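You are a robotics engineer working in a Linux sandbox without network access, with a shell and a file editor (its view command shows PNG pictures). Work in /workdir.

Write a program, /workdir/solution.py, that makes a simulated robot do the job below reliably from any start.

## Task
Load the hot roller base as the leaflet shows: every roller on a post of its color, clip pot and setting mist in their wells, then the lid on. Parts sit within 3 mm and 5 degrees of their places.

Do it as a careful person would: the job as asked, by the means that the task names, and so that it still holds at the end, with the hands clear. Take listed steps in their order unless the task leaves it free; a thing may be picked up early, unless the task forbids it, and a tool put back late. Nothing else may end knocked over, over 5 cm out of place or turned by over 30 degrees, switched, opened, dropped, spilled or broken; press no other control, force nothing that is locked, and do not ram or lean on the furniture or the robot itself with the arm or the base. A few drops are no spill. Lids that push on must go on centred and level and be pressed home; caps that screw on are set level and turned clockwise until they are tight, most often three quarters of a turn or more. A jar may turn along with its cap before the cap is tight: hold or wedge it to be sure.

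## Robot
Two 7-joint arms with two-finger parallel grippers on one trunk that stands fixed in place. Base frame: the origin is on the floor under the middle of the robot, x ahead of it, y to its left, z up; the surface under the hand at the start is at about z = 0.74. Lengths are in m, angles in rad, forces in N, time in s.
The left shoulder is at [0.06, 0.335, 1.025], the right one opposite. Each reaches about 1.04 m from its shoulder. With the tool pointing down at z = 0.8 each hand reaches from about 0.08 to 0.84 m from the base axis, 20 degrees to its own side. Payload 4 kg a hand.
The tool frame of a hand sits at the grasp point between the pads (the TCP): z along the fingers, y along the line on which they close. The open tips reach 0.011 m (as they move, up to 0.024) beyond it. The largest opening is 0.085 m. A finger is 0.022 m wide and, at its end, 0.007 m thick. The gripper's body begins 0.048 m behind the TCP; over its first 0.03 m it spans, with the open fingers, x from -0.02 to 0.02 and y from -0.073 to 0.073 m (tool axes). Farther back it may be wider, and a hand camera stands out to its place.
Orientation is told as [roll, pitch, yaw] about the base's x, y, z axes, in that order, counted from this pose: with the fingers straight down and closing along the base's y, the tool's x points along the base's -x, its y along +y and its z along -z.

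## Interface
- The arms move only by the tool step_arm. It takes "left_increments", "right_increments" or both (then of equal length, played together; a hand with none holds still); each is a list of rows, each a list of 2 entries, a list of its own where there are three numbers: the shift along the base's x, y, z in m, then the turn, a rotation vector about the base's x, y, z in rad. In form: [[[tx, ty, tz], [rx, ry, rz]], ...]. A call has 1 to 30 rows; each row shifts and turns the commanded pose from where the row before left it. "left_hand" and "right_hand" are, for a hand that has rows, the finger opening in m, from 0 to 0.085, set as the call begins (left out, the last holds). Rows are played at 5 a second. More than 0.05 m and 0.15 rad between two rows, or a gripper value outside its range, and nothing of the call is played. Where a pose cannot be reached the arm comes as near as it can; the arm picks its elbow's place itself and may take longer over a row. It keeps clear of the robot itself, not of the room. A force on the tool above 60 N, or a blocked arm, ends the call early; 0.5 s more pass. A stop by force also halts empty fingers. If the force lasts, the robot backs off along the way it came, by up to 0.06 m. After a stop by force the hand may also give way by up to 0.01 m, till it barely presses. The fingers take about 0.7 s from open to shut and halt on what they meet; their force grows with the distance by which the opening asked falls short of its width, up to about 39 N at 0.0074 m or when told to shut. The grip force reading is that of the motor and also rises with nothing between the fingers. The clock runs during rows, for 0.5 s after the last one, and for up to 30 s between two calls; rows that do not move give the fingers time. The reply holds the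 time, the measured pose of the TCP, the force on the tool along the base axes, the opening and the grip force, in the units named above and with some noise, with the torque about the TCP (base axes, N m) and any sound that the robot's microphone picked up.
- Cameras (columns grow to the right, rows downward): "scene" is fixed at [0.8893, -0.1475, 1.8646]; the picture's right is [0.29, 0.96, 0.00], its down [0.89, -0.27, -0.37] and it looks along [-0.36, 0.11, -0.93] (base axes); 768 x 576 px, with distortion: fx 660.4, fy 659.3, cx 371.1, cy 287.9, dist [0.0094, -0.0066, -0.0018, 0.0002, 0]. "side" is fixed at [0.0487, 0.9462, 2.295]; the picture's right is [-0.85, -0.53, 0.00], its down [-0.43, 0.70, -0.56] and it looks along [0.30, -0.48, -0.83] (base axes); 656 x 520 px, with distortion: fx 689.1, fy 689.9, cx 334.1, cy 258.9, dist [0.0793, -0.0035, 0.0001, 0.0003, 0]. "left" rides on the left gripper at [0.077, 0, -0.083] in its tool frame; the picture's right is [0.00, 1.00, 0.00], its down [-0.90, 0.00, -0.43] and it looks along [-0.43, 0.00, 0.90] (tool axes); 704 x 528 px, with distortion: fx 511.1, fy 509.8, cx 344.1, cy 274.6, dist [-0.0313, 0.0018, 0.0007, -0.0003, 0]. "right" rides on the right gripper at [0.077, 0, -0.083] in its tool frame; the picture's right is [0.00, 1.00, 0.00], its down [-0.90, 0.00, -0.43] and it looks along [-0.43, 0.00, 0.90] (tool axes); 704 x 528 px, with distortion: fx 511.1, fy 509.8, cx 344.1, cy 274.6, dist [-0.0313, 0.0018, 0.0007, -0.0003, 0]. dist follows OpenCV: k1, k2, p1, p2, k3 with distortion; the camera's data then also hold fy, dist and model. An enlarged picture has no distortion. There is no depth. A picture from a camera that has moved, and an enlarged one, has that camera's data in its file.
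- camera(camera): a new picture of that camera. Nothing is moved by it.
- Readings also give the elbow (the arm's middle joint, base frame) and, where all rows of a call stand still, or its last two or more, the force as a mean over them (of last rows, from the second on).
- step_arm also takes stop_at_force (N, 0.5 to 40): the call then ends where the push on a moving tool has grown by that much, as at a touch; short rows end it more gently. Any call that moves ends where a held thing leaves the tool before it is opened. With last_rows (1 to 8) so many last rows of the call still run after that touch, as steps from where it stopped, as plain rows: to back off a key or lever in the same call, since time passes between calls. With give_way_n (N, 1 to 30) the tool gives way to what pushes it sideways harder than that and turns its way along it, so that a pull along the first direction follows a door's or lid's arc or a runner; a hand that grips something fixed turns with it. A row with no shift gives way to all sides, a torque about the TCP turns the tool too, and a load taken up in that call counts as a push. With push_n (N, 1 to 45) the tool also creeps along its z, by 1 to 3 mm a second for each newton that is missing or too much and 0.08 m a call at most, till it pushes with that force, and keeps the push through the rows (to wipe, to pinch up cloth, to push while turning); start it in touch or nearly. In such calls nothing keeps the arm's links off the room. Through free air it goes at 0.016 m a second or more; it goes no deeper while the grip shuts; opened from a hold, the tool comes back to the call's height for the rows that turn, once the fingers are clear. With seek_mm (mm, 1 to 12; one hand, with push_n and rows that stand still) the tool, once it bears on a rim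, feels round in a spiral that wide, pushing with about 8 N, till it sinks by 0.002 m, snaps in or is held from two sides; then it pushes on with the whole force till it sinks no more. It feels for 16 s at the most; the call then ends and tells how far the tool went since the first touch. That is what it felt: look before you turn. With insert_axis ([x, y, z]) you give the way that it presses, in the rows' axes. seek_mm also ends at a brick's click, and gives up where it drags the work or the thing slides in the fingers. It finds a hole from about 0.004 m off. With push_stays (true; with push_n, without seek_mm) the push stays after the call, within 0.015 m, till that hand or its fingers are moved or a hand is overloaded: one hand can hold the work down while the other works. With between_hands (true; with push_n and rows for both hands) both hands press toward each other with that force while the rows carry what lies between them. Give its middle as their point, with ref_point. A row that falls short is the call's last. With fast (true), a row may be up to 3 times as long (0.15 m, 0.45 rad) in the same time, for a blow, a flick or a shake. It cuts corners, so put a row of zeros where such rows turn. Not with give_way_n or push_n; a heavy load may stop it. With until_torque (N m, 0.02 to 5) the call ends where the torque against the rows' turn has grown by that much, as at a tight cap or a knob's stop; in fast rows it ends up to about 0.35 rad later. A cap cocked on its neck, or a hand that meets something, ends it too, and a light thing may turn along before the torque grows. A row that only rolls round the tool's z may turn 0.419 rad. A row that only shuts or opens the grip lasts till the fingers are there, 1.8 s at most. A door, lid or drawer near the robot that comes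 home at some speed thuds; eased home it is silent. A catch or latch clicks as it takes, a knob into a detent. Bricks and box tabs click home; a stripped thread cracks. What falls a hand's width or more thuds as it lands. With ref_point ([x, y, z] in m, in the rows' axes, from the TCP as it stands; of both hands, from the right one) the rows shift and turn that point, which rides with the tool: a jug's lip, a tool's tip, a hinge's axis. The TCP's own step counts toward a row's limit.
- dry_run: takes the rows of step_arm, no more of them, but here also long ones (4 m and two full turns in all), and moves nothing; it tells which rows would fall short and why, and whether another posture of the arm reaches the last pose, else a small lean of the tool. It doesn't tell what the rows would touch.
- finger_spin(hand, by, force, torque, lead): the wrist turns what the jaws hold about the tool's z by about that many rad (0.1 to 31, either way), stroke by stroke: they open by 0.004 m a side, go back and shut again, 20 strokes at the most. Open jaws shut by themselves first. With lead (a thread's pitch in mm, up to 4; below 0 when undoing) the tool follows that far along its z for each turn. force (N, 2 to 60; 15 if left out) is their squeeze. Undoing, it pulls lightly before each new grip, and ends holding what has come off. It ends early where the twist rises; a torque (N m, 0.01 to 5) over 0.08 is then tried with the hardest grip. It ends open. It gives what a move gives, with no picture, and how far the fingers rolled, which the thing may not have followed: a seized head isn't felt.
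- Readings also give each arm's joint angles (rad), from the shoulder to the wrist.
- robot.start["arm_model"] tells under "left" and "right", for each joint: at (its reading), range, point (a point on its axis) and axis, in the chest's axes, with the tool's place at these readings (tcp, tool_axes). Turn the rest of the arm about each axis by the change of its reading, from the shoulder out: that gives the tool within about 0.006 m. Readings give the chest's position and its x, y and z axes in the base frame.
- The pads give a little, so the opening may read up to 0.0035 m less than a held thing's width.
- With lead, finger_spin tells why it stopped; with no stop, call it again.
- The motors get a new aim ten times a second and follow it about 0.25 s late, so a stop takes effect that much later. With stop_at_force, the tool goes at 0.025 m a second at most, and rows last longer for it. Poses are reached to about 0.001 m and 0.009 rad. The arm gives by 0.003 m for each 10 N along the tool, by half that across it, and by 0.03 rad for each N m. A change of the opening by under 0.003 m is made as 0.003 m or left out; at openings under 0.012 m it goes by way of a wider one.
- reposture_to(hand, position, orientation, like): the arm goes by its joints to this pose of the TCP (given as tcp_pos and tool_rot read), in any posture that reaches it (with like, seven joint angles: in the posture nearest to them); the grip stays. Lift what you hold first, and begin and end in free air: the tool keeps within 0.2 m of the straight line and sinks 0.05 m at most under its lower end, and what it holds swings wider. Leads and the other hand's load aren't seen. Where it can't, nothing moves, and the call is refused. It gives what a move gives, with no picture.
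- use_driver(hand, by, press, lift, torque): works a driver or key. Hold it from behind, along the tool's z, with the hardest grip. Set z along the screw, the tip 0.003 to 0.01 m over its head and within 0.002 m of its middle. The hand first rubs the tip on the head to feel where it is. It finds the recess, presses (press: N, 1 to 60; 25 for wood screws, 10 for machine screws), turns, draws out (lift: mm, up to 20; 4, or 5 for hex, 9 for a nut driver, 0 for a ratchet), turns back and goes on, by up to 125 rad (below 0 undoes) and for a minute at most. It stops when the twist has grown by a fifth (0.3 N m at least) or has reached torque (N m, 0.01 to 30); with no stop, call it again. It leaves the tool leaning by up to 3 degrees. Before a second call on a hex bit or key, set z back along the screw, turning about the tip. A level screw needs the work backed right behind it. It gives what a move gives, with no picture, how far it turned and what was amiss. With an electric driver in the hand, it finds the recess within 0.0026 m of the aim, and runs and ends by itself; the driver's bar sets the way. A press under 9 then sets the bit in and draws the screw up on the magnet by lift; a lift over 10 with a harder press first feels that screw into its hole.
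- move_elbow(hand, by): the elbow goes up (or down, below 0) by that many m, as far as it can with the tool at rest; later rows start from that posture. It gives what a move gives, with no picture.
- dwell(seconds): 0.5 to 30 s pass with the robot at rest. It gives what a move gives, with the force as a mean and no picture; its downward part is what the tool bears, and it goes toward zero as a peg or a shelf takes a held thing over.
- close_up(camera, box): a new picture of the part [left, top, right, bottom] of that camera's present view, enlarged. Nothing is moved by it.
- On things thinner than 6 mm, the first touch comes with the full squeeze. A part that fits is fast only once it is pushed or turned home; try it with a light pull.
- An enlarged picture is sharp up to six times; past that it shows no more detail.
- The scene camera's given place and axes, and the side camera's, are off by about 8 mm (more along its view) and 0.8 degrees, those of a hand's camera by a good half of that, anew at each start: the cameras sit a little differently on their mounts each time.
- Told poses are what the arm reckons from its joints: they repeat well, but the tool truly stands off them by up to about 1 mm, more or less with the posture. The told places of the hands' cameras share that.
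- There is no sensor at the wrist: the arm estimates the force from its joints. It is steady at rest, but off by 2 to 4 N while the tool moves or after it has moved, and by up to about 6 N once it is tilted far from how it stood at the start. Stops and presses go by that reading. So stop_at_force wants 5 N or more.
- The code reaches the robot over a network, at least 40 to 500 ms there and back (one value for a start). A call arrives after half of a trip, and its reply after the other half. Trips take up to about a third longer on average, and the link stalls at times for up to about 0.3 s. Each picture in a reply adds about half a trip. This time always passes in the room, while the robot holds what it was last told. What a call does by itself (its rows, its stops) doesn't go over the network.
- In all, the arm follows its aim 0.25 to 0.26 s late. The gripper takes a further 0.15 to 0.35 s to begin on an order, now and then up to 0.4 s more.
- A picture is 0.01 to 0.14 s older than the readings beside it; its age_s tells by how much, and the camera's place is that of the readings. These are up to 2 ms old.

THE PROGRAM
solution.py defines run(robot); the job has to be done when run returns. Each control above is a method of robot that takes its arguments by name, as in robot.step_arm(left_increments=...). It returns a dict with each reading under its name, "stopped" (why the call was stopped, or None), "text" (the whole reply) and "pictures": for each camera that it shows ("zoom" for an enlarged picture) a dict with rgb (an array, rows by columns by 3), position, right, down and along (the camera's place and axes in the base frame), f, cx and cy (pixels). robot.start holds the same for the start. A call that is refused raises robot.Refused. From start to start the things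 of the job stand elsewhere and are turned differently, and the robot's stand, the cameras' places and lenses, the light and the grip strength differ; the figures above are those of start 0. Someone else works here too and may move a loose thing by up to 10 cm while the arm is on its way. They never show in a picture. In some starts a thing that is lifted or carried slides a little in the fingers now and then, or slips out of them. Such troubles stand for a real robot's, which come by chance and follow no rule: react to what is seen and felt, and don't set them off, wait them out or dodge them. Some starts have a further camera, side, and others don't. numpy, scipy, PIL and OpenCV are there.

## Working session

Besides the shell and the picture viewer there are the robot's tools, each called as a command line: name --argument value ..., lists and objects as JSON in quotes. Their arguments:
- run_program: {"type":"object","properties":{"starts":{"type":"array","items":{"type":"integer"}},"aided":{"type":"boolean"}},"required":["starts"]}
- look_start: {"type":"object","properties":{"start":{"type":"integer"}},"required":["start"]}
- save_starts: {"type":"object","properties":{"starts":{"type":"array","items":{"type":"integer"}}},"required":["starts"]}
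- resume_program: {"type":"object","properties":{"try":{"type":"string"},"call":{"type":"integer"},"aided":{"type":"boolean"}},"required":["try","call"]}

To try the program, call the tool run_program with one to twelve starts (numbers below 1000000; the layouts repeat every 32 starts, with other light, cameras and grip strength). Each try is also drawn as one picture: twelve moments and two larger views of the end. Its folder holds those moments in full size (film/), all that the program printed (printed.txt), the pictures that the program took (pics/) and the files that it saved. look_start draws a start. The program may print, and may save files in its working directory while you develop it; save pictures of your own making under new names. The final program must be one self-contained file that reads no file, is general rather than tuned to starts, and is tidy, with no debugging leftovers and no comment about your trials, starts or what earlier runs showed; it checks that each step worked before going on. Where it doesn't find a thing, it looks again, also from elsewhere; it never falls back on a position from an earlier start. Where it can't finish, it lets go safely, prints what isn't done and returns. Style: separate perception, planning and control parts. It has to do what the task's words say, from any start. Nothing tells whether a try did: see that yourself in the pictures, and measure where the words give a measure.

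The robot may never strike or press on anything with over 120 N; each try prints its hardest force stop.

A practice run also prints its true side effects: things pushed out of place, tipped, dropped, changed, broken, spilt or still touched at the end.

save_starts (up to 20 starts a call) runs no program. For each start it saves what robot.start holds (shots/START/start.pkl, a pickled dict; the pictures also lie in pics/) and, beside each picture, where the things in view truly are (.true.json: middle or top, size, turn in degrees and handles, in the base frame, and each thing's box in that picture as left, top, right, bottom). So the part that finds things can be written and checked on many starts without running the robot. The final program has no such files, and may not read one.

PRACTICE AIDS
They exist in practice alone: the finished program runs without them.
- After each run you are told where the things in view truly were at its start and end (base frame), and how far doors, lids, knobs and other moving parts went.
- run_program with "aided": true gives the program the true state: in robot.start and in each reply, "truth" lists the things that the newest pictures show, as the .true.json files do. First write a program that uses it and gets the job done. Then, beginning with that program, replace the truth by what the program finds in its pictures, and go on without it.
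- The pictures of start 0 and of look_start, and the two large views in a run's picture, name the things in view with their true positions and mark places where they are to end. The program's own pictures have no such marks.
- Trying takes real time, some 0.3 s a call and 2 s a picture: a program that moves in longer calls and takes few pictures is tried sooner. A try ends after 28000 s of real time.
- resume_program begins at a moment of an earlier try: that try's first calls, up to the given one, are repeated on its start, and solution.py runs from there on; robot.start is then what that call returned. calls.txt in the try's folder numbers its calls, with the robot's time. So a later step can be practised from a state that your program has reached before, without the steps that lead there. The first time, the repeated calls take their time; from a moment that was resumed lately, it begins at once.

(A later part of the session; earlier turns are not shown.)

run_program --starts '[232,233,234,235,236,237,238,239,240,241]'

```text
start 232: the program ran to its end; ended at 636 s after 407 calls; force stops 0; side effects: none; picture: runs/033_start232/film.png
truly, at the start (base frame, m): hot roller base middle [0.607, 0.179, 0.787], turned 174.0 degrees; large hot roller middle [0.687, 0.436, 0.775], turned -90.0 degrees; large hot roller middle [0.62, 0.501, 0.775], turned 16.0 degrees; large hot roller middle [0.748, 0.362, 0.775], turned 163.0 degrees; large hot roller middle [0.687, 0.552, 0.775], turned -90.0 degrees; medium hot roller middle [0.837, 0.452, 0.775], turned 177.0 degrees; medium hot roller middle [0.627, 0.378, 0.775], turned -90.0 degrees; medium hot roller middle [0.53, 0.353, 0.771], turned -47.0 degrees; medium hot roller middle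 [0.619, 0.436, 0.775], turned -173.0 degrees; small hot roller middle [0.541, 0.44, 0.771], turned -58.0 degrees; small hot roller middle [0.845, 0.314, 0.771], turned 123.0 degrees; small hot roller middle [0.543, 0.537, 0.771], turned -164.0 degrees; small hot roller middle [0.746, 0.541, 0.775], turned 142.0 degrees; clip pot middle [0.829, 0.524, 0.768], turned 125.0 degrees; setting mist middle [0.777, 0.419, 0.78], turned 55.0 degrees; roller set lid middle [0.693, -0.201, 0.794], turned 114.0 degrees
truly, at the end (base frame, m): hot roller base middle [0.607, 0.179, 0.787], turned 174.0 degrees; large hot roller middle [0.656, 0.118, 0.817], turned -120.0 degrees; large hot roller middle [0.545, 0.13, 0.817], turned -49.0 degrees; large hot roller middle [0.6, 0.124, 0.817], turned 140.0 degrees; large hot roller middle [0.712, 0.113, 0.817], turned -128.0 degrees; medium hot roller middle [0.55, 0.185, 0.817], turned 111.0 degrees; medium hot roller middle [0.662, 0.173, 0.817], turned -150.0 degrees; medium hot roller middle [0.607, 0.179, 0.817], turned -105.0 degrees; medium hot roller middle [0.718, 0.167, 0.817], turned 158.0 degrees; small hot roller middle [0.612, 0.233, 0.817], turned -86.0 degrees; small hot roller middle [0.556, 0.24, 0.817], turned 109.0 degrees; small hot roller middle [0.668, 0.228, 0.817], turned 154.0 degrees; small hot roller middle [0.724, 0.221, 0.817], turned 76.0 degrees; clip pot middle [0.49, 0.156, 0.798], turned 89.0 degrees; setting mist middle [0.498, 0.226, 0.81], turned 34.0 degrees; roller set lid middle [0.606, 0.18, 0.828], turned 174.0 degrees
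The base is loaded and the lid is on.

start 233: the program ran to its end; ended at 663 s after 404 calls; force stops 0; side effects: none; picture: runs/033_start233/film.png
truly, at the start (base frame, m): hot roller base middle [0.63, 0.024, 0.787], turned -91.0 degrees; large hot roller middle [0.478, 0.472, 0.771], turned 73.0 degrees; large hot roller middle [0.565, 0.464, 0.775], turned 122.0 degrees; large hot roller middle [0.643, 0.336, 0.775], turned 61.0 degrees; large hot roller middle [0.637, 0.452, 0.775], turned -90.0 degrees; medium hot roller middle [0.738, 0.289, 0.775], turned 47.0 degrees; medium hot roller middle [0.577, 0.278, 0.775], turned -90.0 degrees; medium hot roller middle [0.51, 0.379, 0.771], turned -14.0 degrees; medium hot roller middle [0.472, 0.278, 0.771], turned 161.0 degrees; small hot roller middle [0.576, 0.352, 0.775], turned 103.0 degrees; small hot roller middle [0.74, 0.471, 0.775], turned 157.0 degrees; small hot roller middle [0.637, 0.394, 0.775], turned -90.0 degrees; small hot roller middle [0.772, 0.207, 0.771], turned 177.0 degrees; clip pot middle [0.778, 0.366, 0.768], turned -41.0 degrees; setting mist middle [0.615, 0.218, 0.776], turned -104.0 degrees; roller set lid middle [0.598, -0.329, 0.794], turned -161.0 degrees
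truly, at the end (base frame, m): hot roller base middle [0.63, 0.024, 0.787], turned -91.0 degrees; large hot roller middle [0.685, 0.022, 0.817], turned 3.0 degrees; large hot roller middle [0.688, 0.134, 0.817], turned 89.0 degrees; large hot roller middle [0.684, -0.034, 0.817], turned 50.0 degrees; large hot roller middle [0.686, 0.078, 0.817], turned 161.0 degrees; medium hot roller middle [0.633, 0.135, 0.817], turned 30.0 degrees; medium hot roller middle [0.631, 0.08, 0.817], turned -43.0 degrees; medium hot roller middle [0.629, -0.033, 0.817], turned -62.0 degrees; medium hot roller middle [0.63, 0.024, 0.817], turned 105.0 degrees; small hot roller middle [0.575, 0.024, 0.817], turned 111.0 degrees; small hot roller middle [0.576, 0.137, 0.817], turned 124.0 degrees; small hot roller middle [0.576, 0.081, 0.817], turned -88.0 degrees; small hot roller middle [0.574, -0.032, 0.817], turned 141.0 degrees; clip pot middle [0.662, -0.089, 0.798], turned -140.0 degrees; setting mist middle [0.592, -0.089, 0.81], turned -126.0 degrees; roller set lid middle [0.628, 0.023, 0.828], turned -91.0 degrees
The base is loaded and the lid is on.

start 234: the program ran to its end; ended at 779 s after 527 calls; force stops 0; side effects: pressed on the robot itself with the arm or base; picture: runs/033_start234/film.png
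truly, at the start (base frame, m): hot roller base middle [0.525, 0.015, 0.787], turned 161.0 degrees; large hot roller middle [0.588, 0.293, 0.775], turned -160.0 degrees; large hot roller middle [0.421, 0.272, 0.771], turned -107.0 degrees; large hot roller middle [0.58, 0.205, 0.771], turned 164.0 degrees; large hot roller middle [0.587, 0.452, 0.775], turned -90.0 degrees; medium hot roller middle [0.647, 0.394, 0.775], turned -90.0 degrees; medium hot roller middle [0.563, 0.386, 0.775], turned -91.0 degrees; medium hot roller middle [0.527, 0.452, 0.775], turned -90.0 degrees; medium hot roller middle [0.51, 0.352, 0.775], turned -53.0 degrees; small hot roller middle [0.445, 0.41, 0.771], turned -156.0 degrees; small hot roller middle [0.654, 0.293, 0.775], turned -8.0 degrees; small hot roller middle [0.474, 0.458, 0.771], turned -173.0 degrees; small hot roller middle [0.71, 0.256, 0.775], turned 4.0 degrees; clip pot middle [0.725, 0.375, 0.768], turned 93.0 degrees; setting mist middle [0.643, 0.456, 0.78], turned -123.0 degrees; roller set lid middle [0.6, -0.313, 0.794], turned -81.0 degrees
truly, at the end (base frame, m): hot roller base middle [0.525, 0.015, 0.787], turned 161.0 degrees; large hot roller middle [0.613, -0.073, 0.817], turned 164.0 degrees; large hot roller middle [0.507, -0.038, 0.817], turned 172.0 degrees; large hot roller middle [0.454, -0.019, 0.817], turned -54.0 degrees; large hot roller middle [0.56, -0.056, 0.817], turned -145.0 degrees; medium hot roller middle [0.631, -0.022, 0.817], turned 157.0 degrees; medium hot roller middle [0.524, 0.015, 0.817], turned -166.0 degrees; medium hot roller middle [0.578, -0.004, 0.817], turned -172.0 degrees; medium hot roller middle [0.471, 0.034, 0.817], turned -123.0 degrees; small hot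 roller middle [0.489, 0.085, 0.817], turned 130.0 degrees; small hot roller middle [0.596, 0.049, 0.817], turned -68.0 degrees; small hot roller middle [0.542, 0.066, 0.817], turned 140.0 degrees; small hot roller middle [0.648, 0.031, 0.817], turned -51.0 degrees; clip pot middle [0.406, 0.019, 0.798], turned 42.0 degrees; setting mist middle [0.429, 0.085, 0.81], turned -169.0 degrees; roller set lid middle [0.525, 0.015, 0.828], turned -19.0 degrees
the large roller: it slipped out of the fingers; trying again
the large roller: there is no room to put a fallen part down; trying again
the large roller: the left arm was stopped: stopped in row 7 (left hand): the arm was blocked (forearm on the robot's body); the commanded pose is now the measured one; trying again
putting it back: the left arm was stopped: stopped (left hand): the arm was blocked (forearm on the robot's body); the commanded pose is now the measured one
The base is loaded and the lid is on.

start 235: the program ran to its end; ended at 569 s after 397 calls; force stops 0; side effects: none; picture: runs/033_start235/film.png
truly, at the start (base frame, m): hot roller base middle [0.519, 0.098, 0.787], turned -133.0 degrees; large hot roller middle [0.519, 0.383, 0.775], turned -84.0 degrees; large hot roller middle [0.527, 0.444, 0.775], turned -90.0 degrees; large hot roller middle [0.647, 0.328, 0.775], turned -90.0 degrees; large hot roller middle [0.467, 0.493, 0.771], turned 92.0 degrees; medium hot roller middle [0.657, 0.385, 0.775], turned -105.0 degrees; medium hot roller middle [0.527, 0.328, 0.775], turned -90.0 degrees; medium hot roller middle [0.527, 0.502, 0.775], turned -90.0 degrees; medium hot roller middle [0.581, 0.363, 0.775], turned -9.0 degrees; small hot roller middle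 [0.446, 0.423, 0.771], turned -175.0 degrees; small hot roller middle [0.644, 0.479, 0.775], turned -93.0 degrees; small hot roller middle [0.443, 0.315, 0.771], turned 171.0 degrees; small hot roller middle [0.741, 0.499, 0.775], turned -123.0 degrees; clip pot middle [0.732, 0.43, 0.768], turned -96.0 degrees; setting mist middle [0.739, 0.343, 0.78], turned -33.0 degrees; roller set lid middle [0.535, -0.274, 0.794], turned -72.0 degrees
truly, at the end (base frame, m): hot roller base middle [0.519, 0.098, 0.787], turned -133.0 degrees; large hot roller middle [0.559, 0.061, 0.817], turned -34.0 degrees; large hot roller middle [0.598, 0.101, 0.817], turned -121.0 degrees; large hot roller middle [0.521, 0.019, 0.817], turned -132.0 degrees; large hot roller middle [0.637, 0.141, 0.817], turned 53.0 degrees; medium hot roller middle [0.558, 0.139, 0.817], turned -111.0 degrees; medium hot roller middle [0.481, 0.058, 0.817], turned -92.0 degrees; medium hot roller middle [0.595, 0.18, 0.817], turned -123.0 degrees; medium hot roller middle [0.519, 0.098, 0.817], turned -15.0 degrees; small hot roller middle [0.479, 0.135, 0.817], turned 111.0 degrees; small hot roller middle [0.556, 0.218, 0.817], turned -119.0 degrees; small hot roller middle [0.441, 0.096, 0.817], turned 102.0 degrees; small hot roller middle [0.518, 0.177, 0.817], turned -155.0 degrees; clip pot middle [0.465, -0.008, 0.798], turned -85.0 degrees; setting mist middle [0.416, 0.041, 0.81], turned -32.0 degrees; roller set lid middle [0.519, 0.098, 0.828], turned 47.0 degrees
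The base is loaded and the lid is on.

start 236: the program ran to its end; ended at 644 s after 394 calls; force stops 0; side effects: none; picture: runs/033_start236/film.png
truly, at the start (base frame, m): hot roller base middle [0.565, 0.025, 0.787], turned 179.0 degrees; large hot roller middle [0.637, 0.336, 0.775], turned -90.0 degrees; large hot roller middle [0.634, 0.457, 0.775], turned 129.0 degrees; large hot roller middle [0.699, 0.265, 0.775], turned 9.0 degrees; large hot roller middle [0.489, 0.439, 0.771], turned -25.0 degrees; medium hot roller middle [0.65, 0.21, 0.771], turned -179.0 degrees; medium hot roller middle [0.49, 0.299, 0.771], turned -60.0 degrees; medium hot roller middle [0.577, 0.452, 0.775], turned -90.0 degrees; medium hot roller middle [0.637, 0.278, 0.775], turned -90.0 degrees; small hot roller middle [0.507, 0.358, 0.771], turned -65.0 degrees; small hot roller middle [0.706, 0.38, 0.775], turned -76.0 degrees; small hot roller middle [0.588, 0.333, 0.775], turned -44.0 degrees; small hot roller middle [0.713, 0.21, 0.771], turned 11.0 degrees; clip pot middle [0.763, 0.415, 0.768], turned -90.0 degrees; setting mist middle [0.757, 0.272, 0.78], turned -115.0 degrees; roller set lid middle [0.632, -0.284, 0.794], turned -90.0 degrees
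truly, at the end (base frame, m): hot roller base middle [0.565, 0.025, 0.787], turned 179.0 degrees; large hot roller middle [0.508, -0.029, 0.817], turned -89.0 degrees; large hot roller middle [0.676, -0.033, 0.817], turned 86.0 degrees; large hot roller middle [0.564, -0.031, 0.817], turned 9.0 degrees; large hot roller middle [0.619, -0.032, 0.817], turned -72.0 degrees; medium hot roller middle [0.621, 0.024, 0.817], turned -121.0 degrees; medium hot roller middle [0.509, 0.026, 0.817], turned -105.0 degrees; medium hot roller middle [0.565, 0.024, 0.817], turned -155.0 degrees; medium hot roller middle [0.677, 0.022, 0.817], turned -140.0 degrees; small hot roller middle [0.51, 0.081, 0.817], turned -114.0 degrees; small hot roller middle [0.678, 0.078, 0.817], turned -128.0 degrees; small hot roller middle [0.566, 0.079, 0.817], turned -90.0 degrees; small hot roller middle [0.622, 0.078, 0.817], turned 12.0 degrees; clip pot middle [0.45, -0.007, 0.798], turned -128.0 degrees; setting mist middle [0.452, 0.063, 0.81], turned -145.0 degrees; roller set lid middle [0.565, 0.026, 0.828], turned 179.0 degrees
The base is loaded and the lid is on.

start 237: the program ran to its end; ended at 924 s after 572 calls; force stops 0; side effects: none; picture: runs/033_start237/film.png
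truly, at the start (base frame, m): hot roller base middle [0.599, -0.143, 0.787], turned -172.0 degrees; large hot roller middle [0.523, 0.299, 0.771], turned 87.0 degrees; large hot roller middle [0.661, 0.34, 0.775], turned -96.0 degrees; large hot roller middle [0.747, 0.228, 0.775], turned -90.0 degrees; large hot roller middle [0.626, 0.403, 0.775], turned 122.0 degrees; medium hot roller middle [0.719, 0.353, 0.775], turned 153.0 degrees; medium hot roller middle [0.524, 0.236, 0.771], turned -40.0 degrees; medium hot roller middle [0.547, 0.402, 0.771], turned -167.0 degrees; medium hot roller middle [0.634, 0.232, 0.775], turned 38.0 degrees; small hot roller middle [0.627, 0.286, 0.775], turned -90.0 degrees; small hot roller middle [0.747, 0.402, 0.775], turned -90.0 degrees; small hot roller middle [0.557, 0.352, 0.771], turned 173.0 degrees; small hot roller middle [0.723, 0.287, 0.775], turned -19.0 degrees; clip pot middle [0.813, 0.365, 0.768], turned -90.0 degrees; setting mist middle [0.764, 0.161, 0.776], turned 10.0 degrees; roller set lid middle [0.708, -0.42, 0.794], turned -9.0 degrees
truly, at the end (base frame, m): hot roller base middle [0.599, -0.143, 0.787], turned -172.0 degrees; large hot roller middle [0.662, -0.189, 0.817], turned 68.0 degrees; large hot roller middle [0.607, -0.197, 0.817], turned -160.0 degrees; large hot roller middle [0.718, -0.183, 0.817], turned -68.0 degrees; large hot roller middle [0.552, -0.205, 0.817], turned 105.0 degrees; medium hot roller middle [0.71, -0.128, 0.817], turned 99.0 degrees; medium hot roller middle [0.599, -0.143, 0.817], turned -67.0 degrees; medium hot roller middle [0.544, -0.15, 0.817], turned -170.0 degrees; medium hot roller middle [0.655, -0.135, 0.817], turned 34.0 degrees; small hot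 roller middle [0.647, -0.081, 0.817], turned -120.0 degrees; small hot roller middle [0.592, -0.088, 0.817], turned -138.0 degrees; small hot roller middle [0.537, -0.096, 0.817], turned 125.0 degrees; small hot roller middle [0.703, -0.073, 0.817], turned -51.0 degrees; clip pot middle [0.491, -0.192, 0.798], turned -117.0 degrees; setting mist middle [0.482, -0.122, 0.81], turned -103.0 degrees; roller set lid middle [0.599, -0.142, 0.828], turned 8.0 degrees
the large roller: it slipped out of the fingers; trying again
the setting mist: it slipped out of the fingers; trying again
The base is loaded and the lid is on.

start 238: the program ran to its end; ended at 554 s after 392 calls; force stops 0; side effects: none; picture: runs/033_start238/film.png
truly, at the start (base frame, m): hot roller base middle [0.606, 0.002, 0.787], turned 23.0 degrees; large hot roller middle [0.687, 0.286, 0.775], turned -90.0 degrees; large hot roller middle [0.534, 0.432, 0.771], turned -51.0 degrees; large hot roller middle [0.818, 0.231, 0.775], turned -34.0 degrees; large hot roller middle [0.687, 0.402, 0.775], turned -90.0 degrees; medium hot roller middle [0.747, 0.344, 0.775], turned -90.0 degrees; medium hot roller middle [0.629, 0.25, 0.775], turned -152.0 degrees; medium hot roller middle [0.629, 0.411, 0.775], turned -1.0 degrees; medium hot roller middle [0.525, 0.231, 0.771], turned -4.0 degrees; small hot roller middle [0.576, 0.226, 0.771], turned 54.0 degrees; small hot roller middle [0.695, 0.341, 0.775], turned 136.0 degrees; small hot roller middle [0.523, 0.292, 0.771], turned 180.0 degrees; small hot roller middle [0.697, 0.229, 0.775], turned -77.0 degrees; clip pot middle [0.823, 0.407, 0.768], turned -150.0 degrees; setting mist middle [0.793, 0.305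, 0.78], turned 2.0 degrees; roller set lid middle [0.72, -0.36, 0.794], turned -152.0 degrees
truly, at the end (base frame, m): hot roller base middle [0.606, 0.002, 0.787], turned 23.0 degrees; large hot roller middle [0.482, 0.009, 0.817], turned -42.0 degrees; large hot roller middle [0.637, 0.074, 0.817], turned -87.0 degrees; large hot roller middle [0.533, 0.031, 0.817], turned -20.0 degrees; large hot roller middle [0.585, 0.053, 0.817], turned -104.0 degrees; medium hot roller middle [0.555, -0.02, 0.817], turned -121.0 degrees; medium hot roller middle [0.607, 0.002, 0.817], turned -170.0 degrees; medium hot roller middle [0.658, 0.023, 0.817], turned -57.0 degrees; medium hot roller middle [0.504, -0.042, 0.817], turned -34.0 degrees; small hot roller middle [0.577, -0.071, 0.817], turned 28.0 degrees; small hot roller middle [0.628, -0.049, 0.817], turned 101.0 degrees; small hot roller middle [0.525, -0.093, 0.817], turned 143.0 degrees; small hot roller middle [0.68, -0.028, 0.817], turned -98.0 degrees; clip pot middle [0.697, 0.078, 0.798], turned -143.0 degrees; setting mist middle [0.725, 0.013, 0.81], turned 14.0 degrees; roller set lid middle [0.605, 0.001, 0.828], turned -157.0 degrees
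The base is loaded and the lid is on.

start 239: the program ran to its end; ended at 578 s after 398 calls; force stops 0; side effects: none; picture: runs/033_start239/film.png
truly, at the start (base frame, m): hot roller base middle [0.557, -0.141, 0.787], turned 6.0 degrees; large hot roller middle [0.558, 0.282, 0.775], turned 82.0 degrees; large hot roller middle [0.452, 0.231, 0.771], turned 45.0 degrees; large hot roller middle [0.616, 0.115, 0.771], turned 87.0 degrees; large hot roller middle [0.47, 0.31, 0.771], turned -94.0 degrees; medium hot roller middle [0.647, 0.294, 0.775], turned -90.0 degrees; medium hot roller middle [0.514, 0.186, 0.775], turned -60.0 degrees; medium hot roller middle [0.52, 0.37, 0.775], turned -51.0 degrees; medium hot roller middle [0.587, 0.178, 0.775], turned -90.0 degrees; small hot roller middle [0.458, 0.377, 0.771], turned -152.0 degrees; small hot roller middle [0.731, 0.193, 0.775], turned 46.0 degrees; small hot roller middle [0.582, 0.337, 0.775], turned -58.0 degrees; small hot roller middle [0.706, 0.105, 0.771], turned 121.0 degrees; clip pot middle [0.713, 0.315, 0.768], turned -90.0 degrees; setting mist middle [0.639, 0.24, 0.78], turned -157.0 degrees; roller set lid middle [0.539, -0.438, 0.794], turned -151.0 degrees
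truly, at the end (base frame, m): hot roller base middle [0.557, -0.141, 0.787], turned 6.0 degrees; large hot roller middle [0.552, -0.087, 0.817], turned 43.0 degrees; large hot roller middle [0.44, -0.099, 0.817], turned 1.0 degrees; large hot roller middle [0.607, -0.082, 0.817], turned 71.0 degrees; large hot roller middle [0.496, -0.093, 0.817], turned -145.0 degrees; medium hot roller middle [0.501, -0.148, 0.817], turned -73.0 degrees; medium hot roller middle [0.557, -0.142, 0.817], turned -85.0 degrees; medium hot roller middle [0.445, -0.153, 0.817], turned -101.0 degrees; medium hot roller middle [0.612, -0.136, 0.817], turned -135.0 degrees; small hot roller middle [0.451, -0.208, 0.817], turned 113.0 degrees; small hot roller middle [0.618, -0.191, 0.817], turned 9.0 degrees; small hot roller middle [0.507, -0.202, 0.817], turned -108.0 degrees; small hot roller middle [0.563, -0.197, 0.817], turned 93.0 degrees; clip pot middle [0.666, -0.096, 0.798], turned -93.0 degrees; setting mist middle [0.673, -0.167, 0.81], turned -163.0 degrees; roller set lid middle [0.557, -0.141, 0.828], turned -174.0 degrees
The base is loaded and the lid is on.

start 240: the program ran to its end; ended at 565 s after 400 calls; force stops 0; side effects: none; picture: runs/033_start240/film.png
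truly, at the start (base frame, m): hot roller base middle [0.61, -0.005, 0.787], turned -161.0 degrees; large hot roller middle [0.687, 0.336, 0.775], turned -90.0 degrees; large hot roller middle [0.57, 0.475, 0.771], turned -131.0 degrees; large hot roller middle [0.613, 0.221, 0.771], turned 174.0 degrees; large hot roller middle [0.553, 0.331, 0.771], turned 26.0 degrees; medium hot roller middle [0.73, 0.432, 0.775], turned -19.0 degrees; medium hot roller middle [0.533, 0.254, 0.771], turned -29.0 degrees; medium hot roller middle [0.687, 0.269, 0.775], turned 115.0 degrees; medium hot roller middle [0.639, 0.399, 0.775], turned 79.0 degrees; small hot roller middle [0.627, 0.336, 0.775], turned -90.0 degrees; small hot roller middle [0.801, 0.258, 0.775], turned -59.0 degrees; small hot roller middle [0.556, 0.402, 0.771], turned -90.0 degrees; small hot roller middle [0.779, 0.33, 0.775], turned 20.0 degrees; clip pot middle [0.817, 0.439, 0.768], turned 51.0 degrees; setting mist middle [0.837, 0.357, 0.78], turned -164.0 degrees; roller set lid middle [0.66, -0.404, 0.794], turned 174.0 degrees
truly, at the end (base frame, m): hot roller base middle [0.61, -0.005, 0.787], turned -161.0 degrees; large hot roller middle [0.734, -0.021, 0.817], turned -118.0 degrees; large hot roller middle [0.627, -0.057, 0.817], turned -166.0 degrees; large hot roller middle [0.681, -0.039, 0.817], turned 173.0 degrees; large hot roller middle [0.576, -0.075, 0.817], turned 8.0 degrees; medium hot roller middle [0.662, 0.014, 0.817], turned -56.0 degrees; medium hot roller middle [0.557, -0.022, 0.817], turned -89.0 degrees; medium hot roller middle [0.717, 0.031, 0.817], turned 87.0 degrees; medium hot roller middle [0.609, -0.005, 0.817], turned 50.0 degrees; small hot roller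 middle [0.698, 0.084, 0.817], turned -111.0 degrees; small hot roller middle [0.592, 0.048, 0.817], turned -81.0 degrees; small hot roller middle [0.645, 0.066, 0.817], turned -127.0 degrees; small hot roller middle [0.539, 0.03, 0.817], turned -13.0 degrees; clip pot middle [0.513, -0.074, 0.798], turned 31.0 degrees; setting mist middle [0.492, -0.007, 0.81], turned 166.0 degrees; roller set lid middle [0.61, -0.005, 0.828], turned -161.0 degrees
The base is loaded and the lid is on.

start 241: the program ran to its end; ended at 578 s after 421 calls; force stops 0; side effects: none; picture: runs/033_start241/film.png
truly, at the start (base frame, m): hot roller base middle [0.62, 0.072, 0.787], turned -89.0 degrees; large hot roller middle [0.637, 0.386, 0.775], turned -90.0 degrees; large hot roller middle [0.577, 0.444, 0.775], turned -90.0 degrees; large hot roller middle [0.794, 0.267, 0.771], turned 75.0 degrees; large hot roller middle [0.487, 0.508, 0.771], turned 141.0 degrees; medium hot roller middle [0.763, 0.468, 0.775], turned 148.0 degrees; medium hot roller middle [0.481, 0.315, 0.771], turned -99.0 degrees; medium hot roller middle [0.498, 0.38, 0.771], turned 106.0 degrees; medium hot roller middle [0.559, 0.336, 0.775], turned -69.0 degrees; small hot roller middle [0.577, 0.386, 0.775], turned -90.0 degrees; small hot roller middle [0.721, 0.394, 0.775], turned 59.0 degrees; small hot roller middle [0.613, 0.508, 0.775], turned 120.0 degrees; small hot roller middle [0.728, 0.305, 0.775], turned -36.0 degrees; clip pot middle [0.668, 0.327, 0.768], turned 0.0 degrees; setting mist middle [0.792, 0.521, 0.78], turned -5.0 degrees; roller set lid middle [0.583, -0.28, 0.794], turned -107.0 degrees
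truly, at the end (base frame, m): hot roller base middle [0.62, 0.072, 0.787], turned -89.0 degrees; large hot roller middle [0.675, 0.074, 0.817], turned -123.0 degrees; large hot roller middle [0.674, 0.13, 0.817], turned 174.0 degrees; large hot roller middle [0.672, 0.185, 0.817], turned 26.0 degrees; large hot roller middle [0.676, 0.018, 0.817], turned 93.0 degrees; medium hot roller middle [0.621, 0.016, 0.817], turned 112.0 degrees; medium hot roller middle [0.619, 0.073, 0.817], turned -113.0 degrees; medium hot roller middle [0.617, 0.185, 0.817], turned 96.0 degrees; medium hot roller middle [0.619, 0.128, 0.817], turned -130.0 degrees; small hot roller middle [0.562, 0.183, 0.817], turned -114.0 degrees; small hot roller middle [0.564, 0.127, 0.817], turned 31.0 degrees; small hot roller middle [0.567, 0.015, 0.817], turned 71.0 degrees; small hot roller middle [0.565, 0.071, 0.817], turned -67.0 degrees; clip pot middle [0.657, -0.04, 0.798], turned -91.0 degrees; setting mist middle [0.587, -0.042, 0.81], turned -109.0 degrees; roller set lid middle [0.619, 0.073, 0.828], turned -88.0 degrees
The base is loaded and the lid is on.
```

```bash
cd /workdir; sed -n 40,200p runs/033_start234/calls.txt | awk '{printf "%s:%s ",$1,substr($4,1,4)}' | fold -w 200; echo; cat src/c_planning.py
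```

```text
40:step 41:came 42:step 43:step 44:step 45:step 46:step 47:came 48:repo 49:step 50:came 51:step 52:repo 53:step 54:came 55:step 56:repo 57:step 58:came 59:step 60:repo 61:step 62:came 63:step 64:came 
65:repo 66:step 67:step 68:came 69:step 70:step 71:step 72:step 73:step 74:step 75:step 76:step 77:step 78:step 79:step 80:repo 81:step 82:came 83:step 84:came 85:step 86:step 87:came 88:step 89:step 
90:step 91:step 92:step 93:step 94:step 95:step 96:step 97:step 98:step 99:repo 100:step 101:came 102:repo 103:step 104:came 105:repo 106:step 107:came 108:repo 109:step 110:came 111:repo 112:step 113
:came 114:step 115:repo 116:step 117:came 118:step 119:repo 120:step 121:came 122:step 123:repo 124:step 125:came 126:step 127:came 128:repo 129:step 130:step 131:came 132:step 133:step 134:step 135:s
tep 136:step 137:repo 138:step 139:repo 140:step 141:repo 142:step 143:came 144:repo 145:step 146:came 147:step 148:repo 149:step 150:came 151:step 152:repo 153:step 154:came 155:step 156:step 157:cam
e 158:step 159:came 160:step 161:came 162:step 163:step 164:came 165:step 166:came 167:step 168:step 169:step 170:step 171:step 172:came 173:came 174:step 175:step 176:step 177:came 178:step 179:step 
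180:came 181:step 182:came 183:step 184:came 185:step 186:step 187:came 188:step 189:came 190:step 191:step 192:step 193:came 194:came 195:step 196:step 197:step 198:came 199:step 200:step 


# ======================================================================================
# Planning
# ======================================================================================

UPPER_ARM, FOREARM, WRIST_BACK = 0.4208, 0.3143, 0.3095
WRIST_RANGE = (0.30, 0.712)                 # from the shoulder
WRIST_AHEAD, WRIST_ACROSS = 0.11, 0.62      # of the shoulder
WRIST_ENDS = np.array([2.85, 1.97, 2.9])
HEADING_RANGE = deg(115)
TILT_RANGE = deg([-35, 78])
PLUMB_TILT = deg(25)        # the hand's camera then looks straight down
ROW_SHIFT, ROW_TURN = 0.04, 0.13
ROOM_TO_TAKE, ROOM_TO_LEAVE = 0.013, 0.008
AMPLE_CLEARANCE = 0.007
TALLEST = DECK_HEIGHT + LARGE.height
HEADROOM = 0.022
SWING_HEIGHT = 0.26         # over the table, for moves by the joints, whose way is only roughly known
APPROACH = 0.03


class Reach:
    """Which tool poses an arm can take, and how it gets from one to the next."""

    def __init__(self, shoulder):
        self.shoulder = shoulder
        self.side = np.sign(shoulder[1])

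    def bearing(self, point):
        return np.arctan2(point[1] - self.shoulder[1], point[0] - self.shoulder[0])

    def headings(self, point, step=deg(5)):
        return self.bearing(point) + np.arange(-HEADING_RANGE, HEADING_RANGE + step / 2, step)

    def angles(self, tool):
        """Heading, tilt and roll, with the heading within half a turn of the arm's own direction."""
        heading, tilt, roll = tool_angles(tool.R)
        return np.array([wrap(heading, self.bearing(tool.p)), tilt, roll])

    def twist(self, tool):
        return abs(self.angles(tool)[0] - self.bearing(tool.p))

    def wrist(self, tool):
        return tool.p - WRIST_BACK * tool.axis - self.shoulder

    def posture(self, tool):
        """The joint angles that take the tool to a pose with the elbow up and the wrist least twisted."""
        x, y, z = self.wrist(tool)
        square = x * x + y * y + z * z - UPPER_ARM ** 2 - FOREARM ** 2
        bend = np.arccos(np.clip(square / (2 * UPPER_ARM * FOREARM), -1, 1))
        slope = np.arctan2(np.hypot(x, y), z) - np.arctan2(np.sin(bend), UPPER_ARM / FOREARM + np.cos(bend))
        bearing = np.arctan2(y, x)
        hand = turn([0, -slope - bend, 0]) @ turn(-UP * bearing) @ tool.R * [-1, -1, 1]
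        roll, spin = np.arctan2(hand[1, 2], hand[0, 2]), np.arctan2(hand[2, 1], -hand[2, 0])
        flex = np.arccos(np.clip(hand[2, 2], -1, 1))
        if abs(roll) + abs(spin) > np.pi:
            roll, flex, spin = wrap(roll + np.pi), -flex, wrap(spin + np.pi)
        return np.array([-self.side * bearing, slope, 0.0, bend, self.side * roll, flex, self.side * spin])

    def allows(self, tool, lift=0.0):
        """Whether the arm reaches a pose, and the one this much higher, clear of the trunk and the other arm."""
        for pose in (tool, tool.shifted(UP * lift)):
            wrist = self.wrist(pose)
            if (not WRIST_RANGE[0] <= np.linalg.norm(wrist) <= WRIST_RANGE[1] or wrist[0] < WRIST_AHEAD
                    or self.side * wrist[1] < -WRIST_ACROSS or np.any(np.abs(self.posture(pose)[4:]) > WRIST_ENDS)):
                return False
        return True

    def strain(self, tool):
        """How near a pose takes the arm to its limits: 0 with every joint mid-way, 1 at a limit."""
        stretch = np.interp(np.linalg.norm(self.wrist(tool)), WRIST_RANGE, [-1, 1])
        return max(abs(stretch), *np.abs(self.posture(tool)[4:]) / WRIST_ENDS)

    def nearest(self, tool, slack=0.0):
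        """The pose itself, or the nearest one at its height that the arm reaches."""
        wrist = self.wrist(tool)
        length = np.clip(np.linalg.norm(wrist), WRIST_RANGE[0] - slack, WRIST_RANGE[1] + slack)
        level = wrist * [1, 1, 0]
        return tool.shifted(unit(level) * np.sqrt(max(length ** 2 - wrist[2] ** 2, 0.01)) - level)

    def over(self, tool, height):
        """A pose at this height over a pose, leaning back no more than the wrist can bend up there."""
        heading, tilt, roll = tool_angles(tool.R)
        for lean in np.arange(tilt, max(tilt, PLUMB_TILT) + 0.01, deg(5)):
            pose = self.nearest(Pose([*tool.p[:2], height], tool_axes(heading, lean, roll)))
            if self.posture(pose)[5] < WRIST_ENDS[1] - 0.05:
                break
        return pose

    def is_plain(self, tool):
        """Whether a pose is one of those between which straight moves keep the joints off their ends."""
        return self.twist(tool) < HEADING_RANGE + 0.1 and deg(-2) < self.angles(tool)[1] < deg(48)

    def goes_straight(self, start, goal):
        return (self.is_plain(start) and self.is_plain(goal)
                and abs(self.angles(goal)[0] - self.angles(start)[0]) < deg(170))

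    def path(self, start, goal, step=ROW_SHIFT):
        """Poses a row apart along the straight way to the goal, bent where that is out of reach."""
        angles = tool_angles(start.R)
        change = wrap(tool_angles(goal.R) - angles)
        count = int(max(1, np.ceil(np.linalg.norm(goal.p - start.p) / step),
                        np.ceil(np.linalg.norm(change) / ROW_TURN)))
        while True:
            line = [Pose(start.p + share * (goal.p - start.p), tool_axes(*(angles + share * change)))
                    for share in np.arange(1, count) / count]
            poses = [self.nearest(pose, 0.01) for pose in line] + [goal]
            if count > 200 or all(np.linalg.norm(a.p - b.p) < 0.048 and a.angle_to(b) < 0.145
                                  for a, b in zip([start] + poses, poses)):
                return poses
            count += 1 + count // 5


# ---- looking --------------------------------------------------------------------------

def looking_at(target, distance, heading, tilt):
    axes = tool_axes(heading, tilt)
    return Pose(target - axes @ CAMERA_IN_TOOL.apply([0, 0, distance]), axes)


def plan_look(reach, target, distance, heading=None):
    """A pose from which the camera sees the target, from as straight above as the arm reaches."""
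    heading = reach.bearing(target) if heading is None else heading
    poses = [looking_at(target, distance, heading, tilt) for tilt in deg([25, 32, 18, 39, 46])]
    return next((pose for pose in poses if reach.allows(pose)), reach.nearest(poses[-1]))


def plan_calibration(reach, target, count=5):
    """Poses that look at the target from directions as unlike as the arm reaches."""
    poses = [looking_at(target, 0.31, reach.bearing(target) + heading, tilt)
             for heading in deg([-60, -40, -20, 0, 20, 40, 60]) for tilt in deg([5, 15, 25, 35, 45, 55, 65])]
    poses = [pose for pose in poses if reach.allows(pose) and pose.p[2] > target[2] + 0.13]
    least_tilt = min(reach.angles(pose)[1] for pose in poses)
    poses = [pose for pose in poses if reach.angles(pose)[1] < least_tilt + deg(45)]
    chosen = [min(poses, key=lambda pose: reach.angles(pose)[0] + 3 * reach.angles(pose)[1])]
    while len(chosen) < count:
        chosen.append(max(poses, key=lambda pose: min(pose.angle_to(other) for other in chosen)))
    return sorted(chosen, key=lambda pose: reach.angles(pose)[0])


def plan_views(reach, scene, target, distance, count=3):
    """Poses that look at the target from places as far apart as the arm reaches."""
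    poses = [looking_at(target, distance + farther, reach.bearing(target) + heading, tilt)
             for heading in deg([0, -30, 30, -60, 60, -90, 90]) for tilt in deg([-8, 5, 25, 42, 57])
             for farther in (0, 0.04)]
    poses = [pose for pose in poses if reach.allows(pose) and pose.p[0] < scene.back
             and pose.p[2] > scene.table + TALLEST + HEADROOM + 0.03]
    if len(poses) < count:
        return []
    eyes = np.array([unit(pose.apply(CAMERA_IN_TOOL.p) - target) for pose in poses])
    apart = np.linalg.norm(eyes[:, None] - eyes, axis=-1)
    chosen = list(np.unravel_index(apart.argmax(), apart.shape))
    while len(chosen) < count:
        chosen.append(apart[chosen].min(0).argmax())
    return sorted((poses[index] for index in chosen), key=lambda pose: reach.angles(pose)[0])


def plan_room_views(reach, table):
    """Poses that look back at the near side of the table."""
    return [reach.nearest(looking_at(np.array([0.41, reach.side * y, table]), 0.44, 0.0, deg(10))) for y in (0.36, 0.0)]


def search_places(reach, level):
    """Points that together cover the table as far as an arm sees it, its own side first."""
    return [np.array([x, reach.side * y, level]) for x, y in
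            ((0.54, 0.36), (0.74, 0.33), (0.60, 0.10), (0.62, 0.58), (0.40, 0.15), (0.42, 0.55),
             (0.80, 0.10), (0.52, -0.10))]


def parking(reach, table):
    place = np.array([0.46, reach.side * 0.60, table + SWING_HEIGHT])
    return Pose(place, tool_axes(reach.bearing(place), PLUMB_TILT))


# ---- room for the hand ----------------------------------------------------------------

def box_points(low, high, spacing=0.009):
    axes = [np.linspace(a, b, 2 + int((b - a) / spacing)) for a, b in zip(low, high)]
    grid = np.stack(np.meshgrid(*axes), -1).reshape(-1, 3)
    return grid[np.any(np.isclose(grid, low) | np.isclose(grid, high), 1)]


PALM_POINTS = np.vstack([box_points((-0.02, -0.04, -0.075), (0.02, 0.04, -0.048)),
                         box_points((-0.056, -0.04, -0.125), (0.06, 0.04, -0.074), 0.014),
                         box_points((0.06, -0.025, -0.125), (0.102, 0.025, -0.070), 0.014),
                         *(column(0.056, z, z - 0.02) for z in np.arange(-0.14, -0.35, -0.04))])


@lru_cache
def hand_points(opening):
    slabs = finger_slabs(opening)
    layers = np.vstack([np.linspace(a, b, 1 + int((a[3] - b[3]) / 0.006), endpoint=False)
                        for a, b in zip(slabs, slabs[1:])] + [slabs[-1:]])
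    fingers = [[share * half, side * y, z] for half, inner, outer, z in layers
               for share in (-1, -0.35, 0.35, 1) for y in (inner, outer) for side in (1, -1)]
    return np.vstack([fingers, PALM_POINTS])


class Obstacles:
    """All that stands on the table, as upright columns and blocks."""

    def __init__(self, scene, without=None):
        columns = scene.base_columns()
        if isinstance(without, Slot):
            columns = columns[np.linalg.norm(columns[:, :2] - scene.base.apply(without.mouth)[:2], axis=1) > 0.01]
        self.columns = np.vstack([columns, scene.loose_columns(without), scene.clutter])
        self.blocks = [(scene.base, DECK_HALF), (scene.base.shifted(-UP * DECK_STEP), BASE_HALF)]
        if scene.lid is not None:
            self.blocks += [(scene.lid, HANDLE_HALF), (scene.lid.shifted(-UP * HANDLE_HEIGHT), LID_HALF)]
        self.table = scene.table

    def clearance(self, points, enough=0.02):
        """How far these points stay from everything, when they come straight down."""
        points = points[points[:, 2] < self.table + TALLEST + enough]
        if len(points) == 0:
            return enough
        low, high = points.min(0) - 0.03 - enough, points.max(0) + 0.03 + enough
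        columns = self.columns[np.all((self.columns[:, :2] > low[:2]) & (self.columns[:, :2] < high[:2]), 1)]
        aside = np.hypot(points[:, :1] - columns[:, 0], points[:, 1:2] - columns[:, 1]) - columns[:, 3]
        gaps = [np.maximum(aside, points[:, 2:] - columns[:, 2]).min(initial=enough)]
        for pose, half in self.blocks:
            local = pose.local(points)
            gaps.append(np.maximum((np.abs(local[:, :2]) - half).max(1), local[:, 2]).min())
        return min(gaps)


# ---- taking and placing round parts ---------------------------------------------------

@dataclass
class Plan:
    tool: Pose
    clearance: float
    merit: float
    width: float = None     # of what the fingers close on


def usual_hold(kind, tilt):
    """An upright part in the frame of a tool that holds it at this tilt."""
    return Pose(-UP * kind.grip, tool_axes(0, tilt)).inverse()


def standing_tilt(hold):
    """The tool's tilt at which a held part is upright."""
    return np.arctan2(hold.axis[0], -hold.axis[2])


def upright_tool(hold, top, heading):
    """The tool pose that stands a held part upright with its top at this point."""
    axes = tool_axes(heading, standing_tilt(hold), -np.arcsin(hold.axis[1]))
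    return Pose(top - axes @ hold.p, axes)


def carrying_height(table, kind):
    """Where the top of a carried part has to be for its foot to pass over everything."""
    return table + TALLEST + HEADROOM + kind.height


def plan_upright(reach, obstacles, kind, hold, top, room, avoid):
    """The best heading at which to take or leave an upright part; None if none is in reach.

    Headings like those of the tool poses to avoid count for less.
    """
    points = hand_points(2 * kind.radius + room)
    lift = carrying_height(obstacles.table, kind) - top[2]
    avoid = [tool_angles(tool.R)[0] for tool in avoid if np.linalg.norm((tool.p - top)[:2]) < 0.025]
    plans = []
    for heading in reach.headings(top):
        tool = upright_tool(hold, top, heading)
        if reach.allows(tool, lift):
            clearance = obstacles.clearance(tool.apply(points))
            tried = sum(abs(wrap(heading - other)) < deg(30) for other in avoid)
            worth = min(clearance, min(clearance, AMPLE_CLEARANCE) * 0.6 ** tried)
            plans.append(Plan(tool, clearance, worth - 0.0012 * abs(heading - reach.bearing(top))))
    return max(plans, key=lambda plan: plan.merit, default=None)


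def plan_fetch(reach, scene, thing, slot, avoid=()):
    """How to take an upright part so that it can also be put into the slot."""
    kind, seat, plans = thing.kind, scene.base.apply(slot.seat), []
    around_thing, around_slot = Obstacles(scene, thing), Obstacles(scene, slot)
    for tilt in deg([25, 18, 32, 10, 38, 2, 44]):
        hold = usual_hold(kind, tilt)
        take = plan_upright(reach, around_thing, kind, hold, thing.pose.p, ROOM_TO_TAKE, avoid)
        leave = take and plan_upright(reach, around_slot, kind, hold, seat, ROOM_TO_LEAVE, avoid)
        if leave:
            plans.append(Plan(take.tool, min(take.clearance, leave.clearance),
                              min(take.merit, leave.merit) - 0.005 * abs(tilt - PLUMB_TILT)))
            if plans[-1].clearance > 0.7 * AMPLE_CLEARANCE and not avoid:
                break
    return max(plans, key=lambda plan: plan.merit, default=None)


# ---- standing a fallen part up again --------------------------------------------------

def can_tilt(tilt):
    return TILT_RANGE[0] - 0.02 < tilt < TILT_RANGE[1]


def can_stand(hold):
    """Whether the hand can stand a part up without taking a new grip."""
    return abs(hold.axis[1]) < 0.5 and can_tilt(standing_tilt(hold))


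def way_out(tool):
    """The steepest way up that leaves a part midway between the open pads."""
    return unit(UP - tool.R[2, 1] * tool.R[:, 1])


def grasps_of(thing, floor):
    """Tool poses that close across a part or on its ends, each with the width and the length of contact."""
    kind, pose = thing.kind, thing.pose
    ways = [(closing, 2 * kind.radius, np.linspace(kind.cap + 0.01, kind.height - 0.012, 3))
            for closing in spokes(32) @ pose.R.T]
    ways += [(side * pose.axis, kind.height, [kind.height / 2]) for side in (1, -1)]
    core = pose.apply(-np.outer(np.arange(kind.cap + 0.002, kind.height - 0.001, 0.002), UP))
    for closing, width, depths in ways:
        if abs(closing[2]) > np.sin(deg(24)):
            continue
        tip, points = finger_reach(width), hand_points(width + 0.004)
        for tilt in deg(np.arange(-35, 66, 5)):
            axes = tool_axes(np.arctan2(closing[0], -closing[1]), tilt, -np.arcsin(closing[2]))
            lowest = (points @ axes[2]).min()
            for depth in depths:
                tool = Pose(pose.apply(-UP * depth) - (tip - 0.012) * axes[:, 2], axes)
                tool = tool.shifted(way_out(tool) * max(floor + 0.002 - tool.p[2] - lowest, 0) / way_out(tool)[2])
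                x, _, z = tool.local(core).T
                contact = 0.002 * np.sum((np.abs(x) < 0.011) & (z < tip - 0.003) & (z > tip - 0.035))
                if contact > 0.011 and tool.local(part_hull(kind, pose))[:, 2].min() > -0.044:
                    yield tool, width, contact


def set_down_poses(reach, load, spots):
    """Tool poses that put a load on one of the spots: upright if the grip allows it, else lying."""
    hold, upright = load.hold, can_stand(load.hold)
    if abs(hold.axis[1]) > 0.5:
        tilts, hand = [PLUMB_TILT, 0.0], hand_points(FULL_OPENING)
    else:
        tilts = [tilt for tilt in wrap(standing_tilt(hold) - deg([0] if upright else [90, -90])) if can_tilt(tilt)]
        hand = hand_points(2 * load.kind.radius + ROOM_TO_TAKE)
    for tilt, heading in product(tilts, deg(np.arange(0, 360, 12))):
        tool = upright_tool(hold, np.zeros(3), heading) if upright else Pose([0, 0, 0], tool_axes(heading, tilt))
        hull = load.hull(tool)
        drop = max(hull[:, 2].min() - tool.apply(hand)[:, 2].min(), 0)
        if drop <= (0 if upright else 0.012):
            tool = tool.shifted([*-hull.mean(0)[:2], drop - hull[:, 2].min()])
            for placed in (tool.shifted(spot) for spot in spots):
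                if reach.allows(placed, 0.16):
                    yield placed, np.vstack([placed.apply(hand), load.hull(placed)])


def next_grasps(kind, pose):
    """About how the hand takes a lying part in order to stand it up, should it turn a little meanwhile."""
    heading = np.arctan2(pose.axis[1], pose.axis[0])
    return [Pose(pose.apply(-UP * kind.height / 3) + UP * 0.01, tool_axes(heading + more, deg(-25)))
            for more in deg([0, -15, 15])]


def plan_set_down(reach, scene, load, spots):
    """How to put a part on one of the spots: upright, or else lying so that the next grip can stand it up."""
    obstacles, kind = Obstacles(scene), load.kind
    options = sorted(set_down_poses(reach, load, spots), key=lambda option: reach.strain(option[0]))
    plans = []
    for tool, points in options:
        if not can_stand(load.hold):
            grasps = next_grasps(kind, tool @ load.hold)
            if not all(reach.allows(grasp, 0.16) for grasp in grasps):
                continue
            points = np.vstack([points, grasps[0].apply(hand_points(2 * kind.radius + ROOM_TO_TAKE))])
        clearance = obstacles.clearance(points)
        if clearance > 0.004 and scene.before_leaflet(points):
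            plans.append(Plan(tool, clearance, clearance))
            if clearance > 0.015:
                break
    return max(plans, key=lambda plan: plan.merit, default=None)


def choose_spots(reaches, scene, kind, bare, count=20):
    """Of the bare spots, a spread of those that have room round them and from which a part can go on to the base."""
    obstacles, slot = Obstacles(scene), scene.next_slot(kind)
    rooms = [(obstacles.clearance(spot[None], 0.1), spot) for spot in bare
             if 0.39 < spot[0] < scene.back - 0.05 and abs(spot[1]) < 0.52]
    spread, spots = [], []
    for room, spot in sorted(rooms, key=lambda item: -item[0]):
        if room > 0.04 and len(spots) < count and all(np.linalg.norm(spot - other) > 0.04 for other in spread):
            spread.append(spot)
            standing = Thing(kind, Pose(spot + UP * kind.height))
            if slot is None or any(plan_fetch(reach, replace(scene, things=[]), standing, slot) for reach in reaches):
                spots.append(spot)
    return spots


def plan_rescue(reach, scene, thing, spots, avoid, least_clearance):
    """How to take a fallen part so that it can be put down on one of the spots; None if there is no way."""
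    obstacles, floor, plans = Obstacles(scene, thing), scene.floor(thing.middle), []
    rear = part_hull(thing.kind, thing.pose)[:, 0].max() + 0.01
    for tool, width, contact in grasps_of(thing, floor):
        points = tool.apply(hand_points(width + ROOM_TO_LEAVE))
        if not (reach.allows(tool, 0.16) and scene.before_leaflet(points, rear)):
            continue
        points[:, 2] = np.maximum(points[:, 2], floor + AMPLE_CLEARANCE)
        clearance = min(obstacles.clearance(points + way_out(tool) * back) for back in (0, APPROACH))
        hold = tool.inverse() @ thing.pose
        _, tilt, roll = tool_angles(tool.R)
        effort = abs(tilt) + 2 * abs(roll) + (abs(standing_tilt(hold)) * 1.2 if can_stand(hold) else 3.0)
        tried = sum(tool.angle_to(other) < deg(20) and np.linalg.norm(tool.p - other.p) < 0.012 for other in avoid)
        merit = min(clearance, AMPLE_CLEARANCE) + 0.1 * min(contact, 0.022) - 0.003 * effort - 0.005 * tried
        plans.append(Plan(tool, clearance, merit - 0.02 * hold.p @ hold.axis, width))
    failed = []
    for plan in sorted((plan for plan in plans if plan.clearance > least_clearance), key=lambda plan: -plan.merit):
        load = Load(thing.kind, plan.tool.inverse() @ thing.pose, thing.pose)
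        if not any(load.hold.axis @ axis > np.cos(deg(8)) for axis in failed):
            if plan_set_down(reach, scene.without(thing), load, spots):
                return plan
            failed.append(load.hold.axis)
    return None


# ---- the lid --------------------------------------------------------------------------

def lid_places(base):
    """The lid fits either way round."""
    return [base @ LID_ON_BASE @ Pose.level([0, 0, 0], yaw) for yaw in (0, np.pi)]


def lid_lift(table, lid):
    return table + TALLEST + HEADROOM + LID_HEIGHT - lid.p[2]


def lid_grip(quarter_turns, tilt):
    """A tool on the lid's handle, in the lid's frame, and the handle's width between its pads."""
    axes = tool_axes(quarter_turns * np.pi / 2, tilt)
    width = 2 * HANDLE_HALF[1 - quarter_turns % 2]
    tip = finger_reach(width)
    depth = tip * np.cos(tilt) + 0.011 * abs(np.sin(tilt))
    return Pose(-(tip - 0.008) * axes[:, 2] * [1, 1, 0] + UP * (depth - HANDLE_HEIGHT + 0.002), axes), width


def plan_lid_place(reach, scene, grip):
    """Of the lid's places, the one that this grip reaches best, or None."""
    places = [place for place in lid_places(scene.base) if reach.twist(place @ grip) <= HEADING_RANGE
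              and reach.allows(place @ grip, lid_lift(scene.table, place))]
    return min(places, key=lambda place: reach.twist(place @ grip), default=None)


def plan_lid(reach, scene):
    """A grip that reaches the lid both where it is and on the base, with its width, or None."""
    options = []
    for quarter_turns in range(4):
        for tilt in deg(np.arange(-15, 50, 5)):
            grip, width = lid_grip(quarter_turns, tilt)
            tool = scene.lid @ grip
            if (reach.twist(tool) <= HEADING_RANGE and reach.allows(tool, lid_lift(scene.table, scene.lid))
                    and plan_lid_place(reach, scene, grip)):
                cost = abs(tilt - deg(20)) + 0.6 * (quarter_turns % 2) + 0.1 * reach.twist(tool)
                options.append((cost, grip, width))
    return min(options, key=lambda option: option[0])[1:] if options else None


def lid_is_home(base, lid, leeway):
    local = (base @ LID_ON_BASE).inverse() @ lid
    return (np.linalg.norm(local.p[:2]) < leeway and local.p[2] < 0.004
            and abs(wrap(local.yaw, 0, np.pi)) < deg(2) and local.lean < deg(2.5))
```

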